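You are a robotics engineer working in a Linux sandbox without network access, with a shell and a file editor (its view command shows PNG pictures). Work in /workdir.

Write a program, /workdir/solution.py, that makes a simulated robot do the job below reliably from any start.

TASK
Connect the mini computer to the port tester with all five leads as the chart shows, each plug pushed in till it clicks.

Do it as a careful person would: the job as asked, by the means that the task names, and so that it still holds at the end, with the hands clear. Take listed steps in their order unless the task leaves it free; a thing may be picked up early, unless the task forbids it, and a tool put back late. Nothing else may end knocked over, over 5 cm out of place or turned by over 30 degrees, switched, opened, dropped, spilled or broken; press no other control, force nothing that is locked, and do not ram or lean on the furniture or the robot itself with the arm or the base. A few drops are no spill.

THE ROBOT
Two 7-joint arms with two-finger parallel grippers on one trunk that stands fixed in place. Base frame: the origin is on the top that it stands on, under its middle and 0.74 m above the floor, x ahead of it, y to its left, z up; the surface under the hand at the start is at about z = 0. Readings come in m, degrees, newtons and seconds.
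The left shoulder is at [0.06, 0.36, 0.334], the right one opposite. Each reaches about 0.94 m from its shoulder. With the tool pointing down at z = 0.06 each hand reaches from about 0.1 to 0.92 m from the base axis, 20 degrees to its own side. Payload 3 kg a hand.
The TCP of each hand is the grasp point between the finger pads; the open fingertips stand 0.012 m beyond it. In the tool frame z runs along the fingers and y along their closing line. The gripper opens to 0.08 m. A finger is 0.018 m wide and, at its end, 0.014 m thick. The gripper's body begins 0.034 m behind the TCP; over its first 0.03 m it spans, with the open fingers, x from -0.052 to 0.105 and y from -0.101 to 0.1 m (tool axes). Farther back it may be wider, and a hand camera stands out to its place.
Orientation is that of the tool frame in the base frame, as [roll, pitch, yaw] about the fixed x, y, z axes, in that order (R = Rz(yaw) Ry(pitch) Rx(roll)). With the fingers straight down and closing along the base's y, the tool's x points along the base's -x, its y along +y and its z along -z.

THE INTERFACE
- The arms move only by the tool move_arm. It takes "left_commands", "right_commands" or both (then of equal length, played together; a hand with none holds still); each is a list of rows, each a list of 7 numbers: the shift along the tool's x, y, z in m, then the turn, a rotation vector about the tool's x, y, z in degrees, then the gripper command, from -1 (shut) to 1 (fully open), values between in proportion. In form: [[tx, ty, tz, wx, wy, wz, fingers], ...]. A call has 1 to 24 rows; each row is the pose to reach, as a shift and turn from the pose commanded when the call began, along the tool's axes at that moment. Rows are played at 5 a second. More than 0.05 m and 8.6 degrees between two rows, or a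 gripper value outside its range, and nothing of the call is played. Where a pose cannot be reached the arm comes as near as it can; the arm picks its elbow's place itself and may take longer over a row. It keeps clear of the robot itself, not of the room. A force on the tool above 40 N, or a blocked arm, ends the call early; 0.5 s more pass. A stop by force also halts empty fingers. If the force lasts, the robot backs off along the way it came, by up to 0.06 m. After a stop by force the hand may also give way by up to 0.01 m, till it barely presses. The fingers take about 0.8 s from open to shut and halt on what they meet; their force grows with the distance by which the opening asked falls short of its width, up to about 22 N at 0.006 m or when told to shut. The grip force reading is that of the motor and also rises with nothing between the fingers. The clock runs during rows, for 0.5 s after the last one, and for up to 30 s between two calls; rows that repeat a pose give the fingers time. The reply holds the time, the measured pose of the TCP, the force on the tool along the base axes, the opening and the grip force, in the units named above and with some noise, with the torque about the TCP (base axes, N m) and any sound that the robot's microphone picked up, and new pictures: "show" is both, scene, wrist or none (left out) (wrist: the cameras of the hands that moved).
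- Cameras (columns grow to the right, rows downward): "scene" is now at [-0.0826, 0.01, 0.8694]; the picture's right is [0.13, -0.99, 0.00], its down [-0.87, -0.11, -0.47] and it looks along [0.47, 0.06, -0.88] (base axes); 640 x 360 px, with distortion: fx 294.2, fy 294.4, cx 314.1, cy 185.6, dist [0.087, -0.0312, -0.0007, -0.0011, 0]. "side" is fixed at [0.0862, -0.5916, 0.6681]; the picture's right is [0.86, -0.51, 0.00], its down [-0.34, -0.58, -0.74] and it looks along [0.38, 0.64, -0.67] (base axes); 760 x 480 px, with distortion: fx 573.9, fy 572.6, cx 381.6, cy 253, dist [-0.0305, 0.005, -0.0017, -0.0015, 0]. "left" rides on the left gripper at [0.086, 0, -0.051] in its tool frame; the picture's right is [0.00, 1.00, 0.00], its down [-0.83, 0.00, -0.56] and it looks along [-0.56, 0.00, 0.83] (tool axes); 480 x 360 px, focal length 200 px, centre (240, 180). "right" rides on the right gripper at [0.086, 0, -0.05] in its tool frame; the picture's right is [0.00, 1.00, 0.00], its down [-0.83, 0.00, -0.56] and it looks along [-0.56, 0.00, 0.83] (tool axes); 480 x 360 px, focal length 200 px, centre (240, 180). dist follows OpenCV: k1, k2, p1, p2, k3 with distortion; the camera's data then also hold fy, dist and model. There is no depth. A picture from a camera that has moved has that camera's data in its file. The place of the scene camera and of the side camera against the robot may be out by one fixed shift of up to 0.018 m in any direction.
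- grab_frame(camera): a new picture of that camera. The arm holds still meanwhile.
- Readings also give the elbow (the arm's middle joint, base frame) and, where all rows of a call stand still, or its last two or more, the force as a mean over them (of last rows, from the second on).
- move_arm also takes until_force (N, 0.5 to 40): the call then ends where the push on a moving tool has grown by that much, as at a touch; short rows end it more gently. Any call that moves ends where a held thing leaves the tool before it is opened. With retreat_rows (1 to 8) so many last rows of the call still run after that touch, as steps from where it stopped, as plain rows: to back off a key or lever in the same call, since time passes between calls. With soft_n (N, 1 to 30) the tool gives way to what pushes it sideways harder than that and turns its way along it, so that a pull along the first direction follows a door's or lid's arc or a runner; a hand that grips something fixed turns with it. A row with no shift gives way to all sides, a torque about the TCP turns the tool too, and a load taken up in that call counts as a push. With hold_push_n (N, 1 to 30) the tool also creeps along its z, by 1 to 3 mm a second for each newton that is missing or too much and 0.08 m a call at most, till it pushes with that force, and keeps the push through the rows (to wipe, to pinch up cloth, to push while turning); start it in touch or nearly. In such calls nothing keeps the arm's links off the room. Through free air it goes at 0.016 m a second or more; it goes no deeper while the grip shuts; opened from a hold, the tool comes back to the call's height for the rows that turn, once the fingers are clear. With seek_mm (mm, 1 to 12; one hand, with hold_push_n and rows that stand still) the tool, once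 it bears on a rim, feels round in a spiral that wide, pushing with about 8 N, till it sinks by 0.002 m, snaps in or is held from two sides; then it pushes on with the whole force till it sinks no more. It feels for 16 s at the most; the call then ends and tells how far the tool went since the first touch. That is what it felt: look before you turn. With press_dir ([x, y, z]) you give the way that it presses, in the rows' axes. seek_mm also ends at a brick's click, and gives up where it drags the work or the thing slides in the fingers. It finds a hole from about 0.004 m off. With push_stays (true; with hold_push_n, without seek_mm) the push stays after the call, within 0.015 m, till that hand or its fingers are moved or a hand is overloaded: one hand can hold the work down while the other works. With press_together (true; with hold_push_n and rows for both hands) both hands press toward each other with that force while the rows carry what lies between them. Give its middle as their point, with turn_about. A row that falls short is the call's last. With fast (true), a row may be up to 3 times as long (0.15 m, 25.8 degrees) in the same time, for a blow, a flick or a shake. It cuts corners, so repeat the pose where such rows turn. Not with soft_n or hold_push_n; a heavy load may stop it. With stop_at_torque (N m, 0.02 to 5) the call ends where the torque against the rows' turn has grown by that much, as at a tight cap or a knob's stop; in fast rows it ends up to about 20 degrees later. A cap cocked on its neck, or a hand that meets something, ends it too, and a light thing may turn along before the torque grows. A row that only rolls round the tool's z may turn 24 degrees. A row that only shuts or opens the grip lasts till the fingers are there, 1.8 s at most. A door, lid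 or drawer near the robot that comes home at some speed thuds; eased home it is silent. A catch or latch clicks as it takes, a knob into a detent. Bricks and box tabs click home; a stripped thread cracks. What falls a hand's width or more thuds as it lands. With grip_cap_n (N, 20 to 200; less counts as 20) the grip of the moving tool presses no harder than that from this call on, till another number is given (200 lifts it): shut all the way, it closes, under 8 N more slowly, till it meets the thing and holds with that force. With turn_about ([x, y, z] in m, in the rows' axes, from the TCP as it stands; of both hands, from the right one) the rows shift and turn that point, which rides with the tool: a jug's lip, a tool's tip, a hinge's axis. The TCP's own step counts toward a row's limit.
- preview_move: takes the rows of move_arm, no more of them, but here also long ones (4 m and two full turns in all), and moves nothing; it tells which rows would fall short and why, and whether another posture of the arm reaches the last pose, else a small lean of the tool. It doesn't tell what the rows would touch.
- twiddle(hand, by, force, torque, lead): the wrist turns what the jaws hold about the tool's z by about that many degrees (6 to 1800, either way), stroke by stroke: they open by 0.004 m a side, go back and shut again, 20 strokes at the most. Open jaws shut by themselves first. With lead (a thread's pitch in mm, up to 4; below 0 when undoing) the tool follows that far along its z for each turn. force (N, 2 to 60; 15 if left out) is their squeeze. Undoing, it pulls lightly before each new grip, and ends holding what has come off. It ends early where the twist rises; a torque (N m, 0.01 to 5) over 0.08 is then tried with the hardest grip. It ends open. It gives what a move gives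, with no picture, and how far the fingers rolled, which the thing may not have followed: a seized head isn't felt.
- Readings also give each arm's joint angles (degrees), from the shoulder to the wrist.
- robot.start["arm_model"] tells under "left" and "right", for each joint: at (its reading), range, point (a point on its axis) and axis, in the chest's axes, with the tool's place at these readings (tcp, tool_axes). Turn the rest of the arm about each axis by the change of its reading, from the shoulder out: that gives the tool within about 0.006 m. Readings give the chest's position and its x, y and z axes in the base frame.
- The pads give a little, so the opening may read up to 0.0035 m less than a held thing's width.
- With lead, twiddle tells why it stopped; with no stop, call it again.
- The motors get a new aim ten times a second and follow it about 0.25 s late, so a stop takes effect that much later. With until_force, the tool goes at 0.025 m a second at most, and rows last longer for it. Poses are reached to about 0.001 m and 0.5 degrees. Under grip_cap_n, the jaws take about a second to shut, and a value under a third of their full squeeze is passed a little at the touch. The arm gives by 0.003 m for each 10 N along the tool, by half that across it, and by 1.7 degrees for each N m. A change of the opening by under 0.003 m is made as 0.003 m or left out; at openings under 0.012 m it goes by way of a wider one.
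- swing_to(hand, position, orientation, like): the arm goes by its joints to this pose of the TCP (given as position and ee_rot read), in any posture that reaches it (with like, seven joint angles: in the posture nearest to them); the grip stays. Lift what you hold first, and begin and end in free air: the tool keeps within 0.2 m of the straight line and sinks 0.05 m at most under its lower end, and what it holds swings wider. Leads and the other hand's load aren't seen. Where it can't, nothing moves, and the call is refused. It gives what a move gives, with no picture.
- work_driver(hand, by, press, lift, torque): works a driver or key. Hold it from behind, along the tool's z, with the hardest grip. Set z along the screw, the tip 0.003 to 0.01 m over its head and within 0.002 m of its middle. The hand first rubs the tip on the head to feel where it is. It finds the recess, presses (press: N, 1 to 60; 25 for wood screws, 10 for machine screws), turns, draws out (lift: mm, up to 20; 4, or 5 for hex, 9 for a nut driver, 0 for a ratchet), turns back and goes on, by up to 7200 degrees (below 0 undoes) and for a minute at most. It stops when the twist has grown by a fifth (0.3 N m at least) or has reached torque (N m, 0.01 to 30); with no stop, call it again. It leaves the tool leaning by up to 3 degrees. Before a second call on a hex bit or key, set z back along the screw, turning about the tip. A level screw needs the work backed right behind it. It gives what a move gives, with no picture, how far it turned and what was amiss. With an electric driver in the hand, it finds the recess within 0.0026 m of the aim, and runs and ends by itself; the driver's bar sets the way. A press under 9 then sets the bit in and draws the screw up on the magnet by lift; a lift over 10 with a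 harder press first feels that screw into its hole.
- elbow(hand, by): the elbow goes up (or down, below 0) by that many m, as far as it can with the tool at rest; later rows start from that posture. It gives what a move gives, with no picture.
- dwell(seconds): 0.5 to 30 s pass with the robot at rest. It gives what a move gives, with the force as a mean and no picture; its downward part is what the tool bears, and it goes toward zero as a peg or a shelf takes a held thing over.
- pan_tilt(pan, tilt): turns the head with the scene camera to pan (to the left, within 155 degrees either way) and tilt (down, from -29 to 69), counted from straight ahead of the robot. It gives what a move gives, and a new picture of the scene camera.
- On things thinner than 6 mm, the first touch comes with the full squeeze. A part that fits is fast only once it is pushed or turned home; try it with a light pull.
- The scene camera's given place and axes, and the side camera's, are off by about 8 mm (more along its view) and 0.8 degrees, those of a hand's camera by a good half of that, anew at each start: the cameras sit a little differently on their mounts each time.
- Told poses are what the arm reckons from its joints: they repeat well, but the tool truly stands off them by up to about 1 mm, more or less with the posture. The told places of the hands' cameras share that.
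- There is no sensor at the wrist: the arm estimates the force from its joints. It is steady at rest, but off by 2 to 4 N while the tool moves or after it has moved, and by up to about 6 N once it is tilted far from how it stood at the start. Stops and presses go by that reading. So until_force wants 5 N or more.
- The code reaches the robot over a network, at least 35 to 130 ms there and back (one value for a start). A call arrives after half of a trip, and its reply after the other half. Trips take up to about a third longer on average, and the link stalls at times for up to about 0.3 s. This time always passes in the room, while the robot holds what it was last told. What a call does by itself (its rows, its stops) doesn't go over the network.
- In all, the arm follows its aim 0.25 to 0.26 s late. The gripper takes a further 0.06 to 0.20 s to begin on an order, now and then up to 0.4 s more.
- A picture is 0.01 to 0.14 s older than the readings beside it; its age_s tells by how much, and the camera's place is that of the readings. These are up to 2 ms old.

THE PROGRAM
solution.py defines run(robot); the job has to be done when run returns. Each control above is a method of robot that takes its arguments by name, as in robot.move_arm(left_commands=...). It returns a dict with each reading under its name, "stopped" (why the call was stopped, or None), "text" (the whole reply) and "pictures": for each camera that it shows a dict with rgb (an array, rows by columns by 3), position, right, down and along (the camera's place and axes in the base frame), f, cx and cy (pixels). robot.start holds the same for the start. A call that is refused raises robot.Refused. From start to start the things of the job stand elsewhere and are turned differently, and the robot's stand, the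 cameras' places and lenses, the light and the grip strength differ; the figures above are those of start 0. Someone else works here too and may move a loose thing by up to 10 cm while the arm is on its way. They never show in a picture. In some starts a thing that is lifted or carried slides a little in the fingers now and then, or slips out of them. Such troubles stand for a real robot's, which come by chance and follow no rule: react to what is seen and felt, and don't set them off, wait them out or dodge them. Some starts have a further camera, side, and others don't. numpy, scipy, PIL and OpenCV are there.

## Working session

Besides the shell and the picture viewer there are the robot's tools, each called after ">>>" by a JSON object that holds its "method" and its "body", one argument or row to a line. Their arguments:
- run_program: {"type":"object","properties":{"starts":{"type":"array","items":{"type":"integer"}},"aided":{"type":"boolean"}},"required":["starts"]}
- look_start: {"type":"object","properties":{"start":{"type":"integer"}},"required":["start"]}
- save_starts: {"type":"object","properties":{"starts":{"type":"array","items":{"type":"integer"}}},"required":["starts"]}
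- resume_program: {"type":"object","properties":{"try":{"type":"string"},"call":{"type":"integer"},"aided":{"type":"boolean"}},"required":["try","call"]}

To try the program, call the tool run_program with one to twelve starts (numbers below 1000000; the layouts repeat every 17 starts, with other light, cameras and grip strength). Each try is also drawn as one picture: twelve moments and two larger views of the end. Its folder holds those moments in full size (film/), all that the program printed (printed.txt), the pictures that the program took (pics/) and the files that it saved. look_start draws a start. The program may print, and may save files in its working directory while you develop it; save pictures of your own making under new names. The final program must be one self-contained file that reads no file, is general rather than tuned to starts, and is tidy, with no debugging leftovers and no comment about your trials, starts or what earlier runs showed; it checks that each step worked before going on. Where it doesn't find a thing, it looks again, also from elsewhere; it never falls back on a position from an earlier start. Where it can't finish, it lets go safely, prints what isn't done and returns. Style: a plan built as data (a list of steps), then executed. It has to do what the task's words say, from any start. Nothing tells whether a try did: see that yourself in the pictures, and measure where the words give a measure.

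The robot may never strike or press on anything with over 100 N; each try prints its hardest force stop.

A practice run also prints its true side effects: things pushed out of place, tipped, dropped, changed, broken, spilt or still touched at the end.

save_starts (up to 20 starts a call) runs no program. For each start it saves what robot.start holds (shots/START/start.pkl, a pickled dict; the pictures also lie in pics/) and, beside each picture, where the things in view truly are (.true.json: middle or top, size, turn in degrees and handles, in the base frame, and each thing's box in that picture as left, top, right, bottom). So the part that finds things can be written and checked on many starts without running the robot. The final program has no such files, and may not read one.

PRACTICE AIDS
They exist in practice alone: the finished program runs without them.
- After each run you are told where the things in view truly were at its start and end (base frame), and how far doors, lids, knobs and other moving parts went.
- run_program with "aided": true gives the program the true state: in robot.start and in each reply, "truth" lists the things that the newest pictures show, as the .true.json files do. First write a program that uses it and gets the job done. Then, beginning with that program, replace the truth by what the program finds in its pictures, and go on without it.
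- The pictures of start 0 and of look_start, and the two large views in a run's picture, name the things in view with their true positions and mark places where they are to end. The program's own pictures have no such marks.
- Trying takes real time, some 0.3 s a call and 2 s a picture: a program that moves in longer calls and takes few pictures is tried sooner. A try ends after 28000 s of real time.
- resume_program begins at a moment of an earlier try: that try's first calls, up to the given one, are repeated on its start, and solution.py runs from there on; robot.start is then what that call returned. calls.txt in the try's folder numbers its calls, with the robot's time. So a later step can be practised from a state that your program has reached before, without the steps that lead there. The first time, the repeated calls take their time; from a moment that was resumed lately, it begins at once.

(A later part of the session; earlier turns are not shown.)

```bash
cd /workdir; cat dev/t8.py dev/t12.py dev/rd.py dev/lg.py dev/st.py dev/t9.py dev/lay.py dev/base.py dev/lib.py dev/mos.py; ls; ls runs shots v | head -120
```

```text
exec(open('/workdir/dev/t2.py').read())
import time
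BGR={'black':(0,0,0),'blue':(40,80,255),'white':(255,255,255),'red':(255,30,30),'green':(30,230,30)}
def drawround(d,scale=700,label=''):
    im=np.full((int(0.44*scale),int(1.1*scale),3),120,np.uint8)
    px=lambda p:(int((0.55-p.imag)*scale),int((0.53-p.real)*scale))
    pn=flat(d['panel'])
    for y in (0.112,-0.112): cv2.rectangle(im,px(pn+1j*(y+0.1)),px(pn+0.1+1j*(y-0.1)),(70,70,70),-1)
    for c,P in d['cables'].items():
        for p in P: cv2.circle(im,px(p),1,BGR[c],-1)
    for c,p,h,s in d['plugs']:
        pl=Plug(c,Pose(p,turn('z',h))); k=pl.kind
        cv2.fillConvexPoly(im,cv2.convexHull(np.int32([px(q) for q in pl.points[:45]])),BGR[c]); cv2.line(im,px(pl.place),px(pl.place+pl.way*(k.body/2+k.nose)),(255,255,0),1)
        if s<0.85: cv2.putText(im,'%.2f'%s,px(pl.place+0.01),0,0.4,(255,255,0),1)
    cv2.circle(im,px(flat(d['plug'][1])),int(0.03*scale),(255,0,255),1)
    for a,k in d['steps']:
        if a=='land':
            p,R=k['pose']; q=flat(p+0.012*R[:,2]); w=flat(R[:,1]); o=k['opening']/2+0.014
            cv2.polylines(im,[np.int32([px(q+w*(a*o+1j*b*0.009)) for a,b in((1,1),(1,-1),(-1,-1),(-1,1))])],True,(0,255,255),1)
        if a=='drag': cv2.arrowedLine(im,px(q),px(q+k['shift']),(0,255,255),1)
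        if a=='pick_up': cv2.circle(im,px(flat(k['rest'][0])),3,(255,128,0),1)
    cv2.putText(im,label+' %s h=%.3f '%(d['plug'][0],d['h'])+' '.join(a for a,k in d['steps'][:2]),(5,15),0,0.5,(255,255,255),1)
    return im
class FakeRig:
    def __init__(s):
        s.reply=s.start=pickle.load(open('/workdir/shots/0/start.pkl','rb')); s.robot=s
        s.arms={h:Arm(s,h) for h in HANDS}
def asdict(pl,steps):
    return dict(plug=(pl.plug.colour,pl.plug.pose.p,pl.plug.pose.heading,pl.plug.score),h=pl.present_hindrance(),cables=pl.scene.cables,plugs=[(p.colour,p.pose.p,p.pose.heading,p.score) for p in pl.scene.plugs],panel=pl.room.panel.p,
      steps=[(s.action,{k:(v.p,v.R) if isinstance(v,Pose) else v for k,v in s.details.items()}) for s in steps or []])
if __name__=='__main__':
    rig=FakeRig(); ims=[]; dice=np.random.default_rng(0)
    for s in (17,25,31,19,20,24,29):
        info,vs=runviews('/workdir/runs/006_start%d'%s)
        for h in HANDS: rig.arms[h].boxes=info['boxes'][h]
        sv=[x for x in vs if x[0]=='survey']
        sc=Scene([sv[0][2],sv[1][2]],info['boxes'][sv[0][1]],set())
        for plug in sc.plugs:
            box=box_for(plug,sc,set()); arm=rig.arms[BOXES[box]['hand']]
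            t=time.time(); pl=Planner(sc,plug,box,arm,set(),dice); steps=pl.plan((arm,rig.arms[OTHER[arm.hand]]),0)
            print(s,plug.colour,box,'%.3f'%pl.present_hindrance(),[x.action for x in steps or []],'%.1fs'%(time.time()-t))
            if pl.present_hindrance()>0: ims.append(drawround(asdict(pl,steps),470,str(s)))
    show('/workdir/v/a.png',ims[:30],3)
# replay the scenes of recorded rounds with the present vision; compare with truth
import sys
__name__='x'
exec(open('/workdir/dev/t8.py').read()); exec(open('/workdir/dev/t9.py').read())
def scenes(d,sel=None):
    info,C,F,view=opened(d); R=info['rounds']; plugged=set()
    for i,r in enumerate(R):
        if 'plugged' in r: plugged=set(r['plugged'])
        ns=[]
        for k in sorted((k for k in F if k<=r['n']),reverse=True):
            z=view(k).pose.p[2]
            if z<0.25 and ns: break
            ns.append(k)
            if len(ns)>=8: break
        hand=BOXES[r['box']]['hand']; boxes={n:Pose(*b) for n,b in info['cal'][hand][1].items()}
        if sel is None or i in sel: yield i,r,[view(k) for k in ns[:3][::-1]],boxes,set(plugged),C[r['n']][1].get('truth',[])
        if r['steps'] and r['steps'][0][0]=='pick_up': plugged.add((r['plug'][0],r['box']))
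if sys.argv[0].endswith('t12.py'):
    E=[]
    for d in sys.argv[1:]:
        for i,r,vs,boxes,plugged,truth in scenes(d):
            sc=Scene(vs,boxes,plugged)
            low=[(p.colour,round(float(p.score),2)) for p in sc.plugs if p.score<0.8]
            if len(sc.plugs)+len(plugged)!=10 or low: print(d[-2:],i,len(sc.plugs)+len(plugged),low)
            if vs[-1].pose.p[2]>0.25: continue
            ps=[p for p in sc.plugs if p.colour==r['plug'][0] and abs(p.place-flat(r['plug'][1]))<0.02]
            T=[t for t in truth if t['name']==r['plug'][0]+' plug']
            if ps and T:
                t=min(T,key=lambda t:np.linalg.norm(t['centre']-r['plug'][1])); tp=truepose(t); p=ps[0]
                E.append((p.colour,*(tp.local(p.pose.p)[:2]*1000),wrap(p.pose.heading-tp.heading)))
    for c in KINDS:
        e=np.array([x[1:] for x in E if x[0]==c]); print(c,'along',e[:,0].round(0),'\n  lat',e[:,1].round(0),'\n  head',e[:,2].round(0))
import sys
__name__='x'
exec(open('/workdir/dev/t8.py').read())
d=sys.argv[1]; R=pickle.load(open(d+'/info.pkl','rb'))['rounds']
a,b=(int(sys.argv[2]),int(sys.argv[3])) if len(sys.argv)>2 else (0,99)
sel=[(i,r) for i,r in enumerate(R) if a<=i<=b]
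cols=3 if len(sel)>8 else 2
show('/workdir/v/a.png',[drawround(r,470 if cols==3 else 700,'#%d'%i) for i,r in sel],cols)
import sys,pickle,numpy as np
L=pickle.load(open(sys.argv[1]+'/log.pkl','rb')); a,b=int(sys.argv[2]),int(sys.argv[3])
for n,name,kw,r in L:
    if not a<=n<=b: continue
    h='left' if 'left_commands' in kw or kw.get('hand')=='left' or kw.get('camera')=='left' else 'right'
    if name=='grab_frame': print(n,'pic',h); continue
    o={k:v for k,v in kw.items() if 'commands' not in k and k not in('hand','like','press_dir','orientation','position')}
    print(n,name[:5],h[0],len(kw.get(h+'_commands',[])),o,(np.array(r[h+'_position'])*1000).round(1),r[h+'_ee_rot'],'F',r[h+'_contact_force'],'w',r[h+'_gripper_width'],'t',r['clock'],r.get('heard',''),(r['stopped'] or '')[8:110],[v for k,v in r.items() if 'first touch' in k] or '', r[h+'_joint angles'] if len(sys.argv)>4 else '')
import sys
__name__='x'
exec(open('/workdir/dev/t9.py').read())
E=[]
for d in sys.argv[1:]:
    info,C,F,view=opened(d); R=info['rounds']
    for i,r in enumerate(R):
        end=R[i+1]['n'] if i+1<len(R) else 10**9
        acts=[a for a,k in r['steps']]
        if acts[:1]==['pick_up']:
            T=[t for t in C[r['n']][1].get('truth',[]) if t['name']==r['plug'][0]+' plug']
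            if T:
                t=min(T,key=lambda t:np.linalg.norm(t['centre']-r['plug'][1])); tp=truepose(t)
                E.append((r['plug'][0],*(tp.local(r['plug'][1])[:2]*1000),wrap(r['plug'][2]-tp.heading),t['tilt'],t['centre'][2]*1000))
        if 'drag' in acts:
            p,Rm=r['steps'][0][1]['pose']; sh=[k['shift'] for a,k in r['steps'] if a=='drag'][0]
            hd=np.degrees(np.angle(flat(Rm[:,1])))-90; lean=np.degrees(np.arcsin((flat(Rm[:,2])/towards(hd)).real))
            ns=[n for n in C if r['n']<n<end and C[n][0].get('until_force')==9]
            if not ns: print(d[-2:],i,'not dragged'); continue
            kw,rep=C[ns[0]]; h='left' if 'left_commands' in kw else 'right'
            if rep['stopped'] or 'pinch' in acts: print(d[-2:],i,acts[1],'lean %d rel %d len %d'%(lean,wrap(np.degrees(np.angle(sh))-hd),abs(sh)*1000),'z %.1f %.1f'%((C[ns[0]-1][1][h+'_position'][2]-p[2])*1000,(rep[h+'_position'][2]-p[2])*1000),C[ns[0]-1][1][h+'_gripper_width'],(rep['stopped'] or '')[25:90])
            else: print(d[-2:],i,'ok lean %d rel %d'%(lean,wrap(np.degrees(np.angle(sh))-hd)),end='; ')
print()
for c in KINDS:
    e=np.array([x[1:] for x in E if x[0]==c]); 
    if len(e): print(c,'along',e[:,0].round(1),'lat',e[:,1].round(1),'head',e[:,2].round(0),'tilt',e[:,3],'z',e[:,4])
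import sys
exec(open('/workdir/dev/t2.py').read())
def opened(d):
    info=pickle.load(open(d+'/info.pkl','rb')); L=pickle.load(open(d+'/log.pkl','rb')); F=picfiles(d)
    C={n:(kw,r) for n,name,kw,r in L}
    def view(n): return load(F[n]).remounted(info['cal'][C[n][0]['camera']][0])
    return info,C,F,view
def truepose(t):
    c=t['name'].split()[0]; k=KINDS[c]
    return Pose(np.array(t['centre'])-raised(k.nose/2*towards(t['yaw']+90),0),turn('z',t['yaw']+90))
if __name__=='__main__':
    info,C,F,view=opened(sys.argv[1]); ims=[]
    for i in map(int,sys.argv[2:]):
        r=info['rounds'][i]; v=view(r['n']); t=tints(v); u,w=v.project(r['plug'][1]).astype(int)
        crop=lambda a:cv2.resize(a[max(w-50,0):w+50,max(u-60,0):u+60],None,fx=4,fy=4,interpolation=cv2.INTER_NEAREST)
        ims+=[crop(v.rgb*1.3),crop(t['black']*255),crop(t[r['plug'][0]]*255)]
    show('/workdir/v/a.png',ims,3)
exec(open('/workdir/dev/lib.py').read())
for s in range(17):
    T=json.load(open('/workdir/shots/%d/pics/000_scene.true.json'%s))['things']
    st=pickle.load(open('/workdir/shots/%d/start.pkl'%s,'rb'))
    names=set(t['name'] for t in T if 'plug' not in t['name'] and 'lead' not in t['name'])
    P=[t for t in T if 'plug' in t['name']]
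    print(s,len(P),names, [t['centre'][:2] for t in T if t['name']=='wiring chart'])
    for side in (1,-1):
        print('   ',' | '.join('%s %.3f %.3f h%d'%(t['name'][:3],t['centre'][0],t['centre'][1],wrap(t['yaw']+90)) for t in sorted(P,key=lambda t:-t['centre'][0]) if (t['centre'][1]-0.05)*side>0))
import time, pickle
import numpy as np, cv2
from scipy.spatial.transform import Rotation as Rot

def down(yaw=0.0, lean=0.0):
    """tool pointing down, 'forward' (-x tool) along heading yaw, fingers leaning forward by lean"""
    R0 = np.array([[-1., 0, 0], [0, 1, 0], [0, 0, -1]])
    return Rot.from_euler('z', yaw, degrees=True).as_matrix() @ Rot.from_euler('y', -lean, degrees=True).as_matrix() @ R0

class Bot:
    def __init__(s, robot):
        s.r = robot; s.last = robot.start; s.grip = {'left': 1.0, 'right': 1.0}; s.log = []
    def pose(s, h):
        return np.array(s.last[h + '_position']), Rot.from_euler('xyz', s.last[h + '_ee_rot'], degrees=True).as_matrix()
    def rows(s, h, p, R, step=0.04, ang=8.0, n=None):
        p0, R0 = s.pose(h)
        d = R0.T @ (np.array(p) - p0); w = Rot.from_matrix(R0.T @ R).as_rotvec(degrees=True)
        n = n or max(1, int(np.ceil(max(np.linalg.norm(d) / step, np.linalg.norm(w) / ang))))
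        return [[*(d * k / n), *(w * k / n), s.grip[h]] for k in range(1, n + 1)]
    def go(s, h, p, R, step=0.04, ang=8.0, rest=3, **kw):
        while True:
            rows = s.rows(h, p, R, step, ang)
            rows += [rows[-1]] * rest
            s.last = s.r.move_arm(**{h + '_commands': [list(map(float, r)) for r in rows[:24]]}, **kw)
            if len(rows) <= 24 or s.last['stopped']: break
        p1, R1 = s.pose(h)
        print(h, 'go', np.round(p, 4), 'err', np.round((p1 - p) * 1000, 1), round(float(np.degrees(Rot.from_matrix(R1.T @ R).magnitude())), 2), s.last['stopped'], s.last[h + '_contact_force'], s.last['clock'])
        return s.last
    def width(s, h, w, n=5, **kw):
        s.grip[h] = float(np.clip(w / 0.04 - 1, -1, 1))
        s.last = s.r.move_arm(**{h + '_commands': [[0, 0, 0, 0, 0, 0, s.grip[h]]] * n}, **kw)
        print(h, 'width', w, s.last[h + '_gripper_width'], s.last[h + '_gripper_force'])
        return s.last
    def snap(s, cam, tag=''):
        r = s.r.grab_frame(camera=cam)
        s.log.append(dict(tag=tag, cam=cam, reply={k: v for k, v in r.items()}, last={k: v for k, v in s.last.items() if k != 'pictures'}))
        return r
    def save(s):
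        pickle.dump(s.log, open('log.pkl', 'wb'))
import glob, json, pickle, sys, os
exec(''.join(open(f).read() for f in sorted(glob.glob('/workdir/src/*.py'))))
def load(base):
    if base.endswith('.png'): base=base[:-4]
    c=json.load(open(base+'.json')); c['rgb']=cv2.imread(base+'.png')[:,:,::-1].copy()
    return View.of(c)
def show(path,ims,cols=3,gain=1.0):
    ims=[np.clip(np.asarray(i,np.float32)*gain,0,255).astype(np.uint8) for i in ims]
    ims=[np.dstack([i]*3) if i.ndim==2 else i for i in ims]
    h=max(i.shape[0] for i in ims); w=max(i.shape[1] for i in ims)
    ims=[cv2.copyMakeBorder(i,0,h-i.shape[0],0,w-i.shape[1],0) for i in ims]
    while len(ims)%cols: ims.append(np.zeros_like(ims[0]))
    cv2.imwrite(path,np.vstack([np.hstack(ims[i:i+cols]) for i in range(0,len(ims),cols)])[:,:,::-1])
np.set_printoptions(precision=2,suppress=True,linewidth=160)
import sys, cv2, numpy as np
def mosaic(files, out, cols=3, sc=1.0, size=(480,360)):
    ims=[]
    for f in files:
        im=cv2.imread(f) if isinstance(f,str) else f
        im=cv2.resize(im,(int(size[0]*sc),int(size[1]*sc)),interpolation=cv2.INTER_CUBIC)
        if isinstance(f,str): cv2.putText(im,f.split('/')[-1],(5,15),0,0.5,(0,255,255),1)
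        ims.append(im)
    while len(ims)%cols: ims.append(np.zeros_like(ims[0]))
    cv2.imwrite(out,np.vstack([np.hstack(ims[i:i+cols]) for i in range(0,len(ims),cols)]))
if __name__=='__main__':
    mosaic(sys.argv[4:],sys.argv[1],int(sys.argv[2]),float(sys.argv[3]))
__pycache__
dev
mk.sh
pics
runs
shots
solution.py
src
start0
v
runs:
002_start0
003_start0
004_start0
005_start0
005_start14
005_start8
006_start17
006_start19
006_start20
006_start23
006_start24
006_start25
006_start29
006_start31
007_start34
007_start36
007_start41
007_start42
007_start48
008_start1
008_start10
008_start15
008_start5
008_start7
008_start9

shots:
0
1
10
11
12
13
14
15
16
2
3
4
5
6
7
8
9

v:
a.png
b.png
scene0.png
scene9.png
side0.png
side12.png
side16.png
side4.png
side8.png
```

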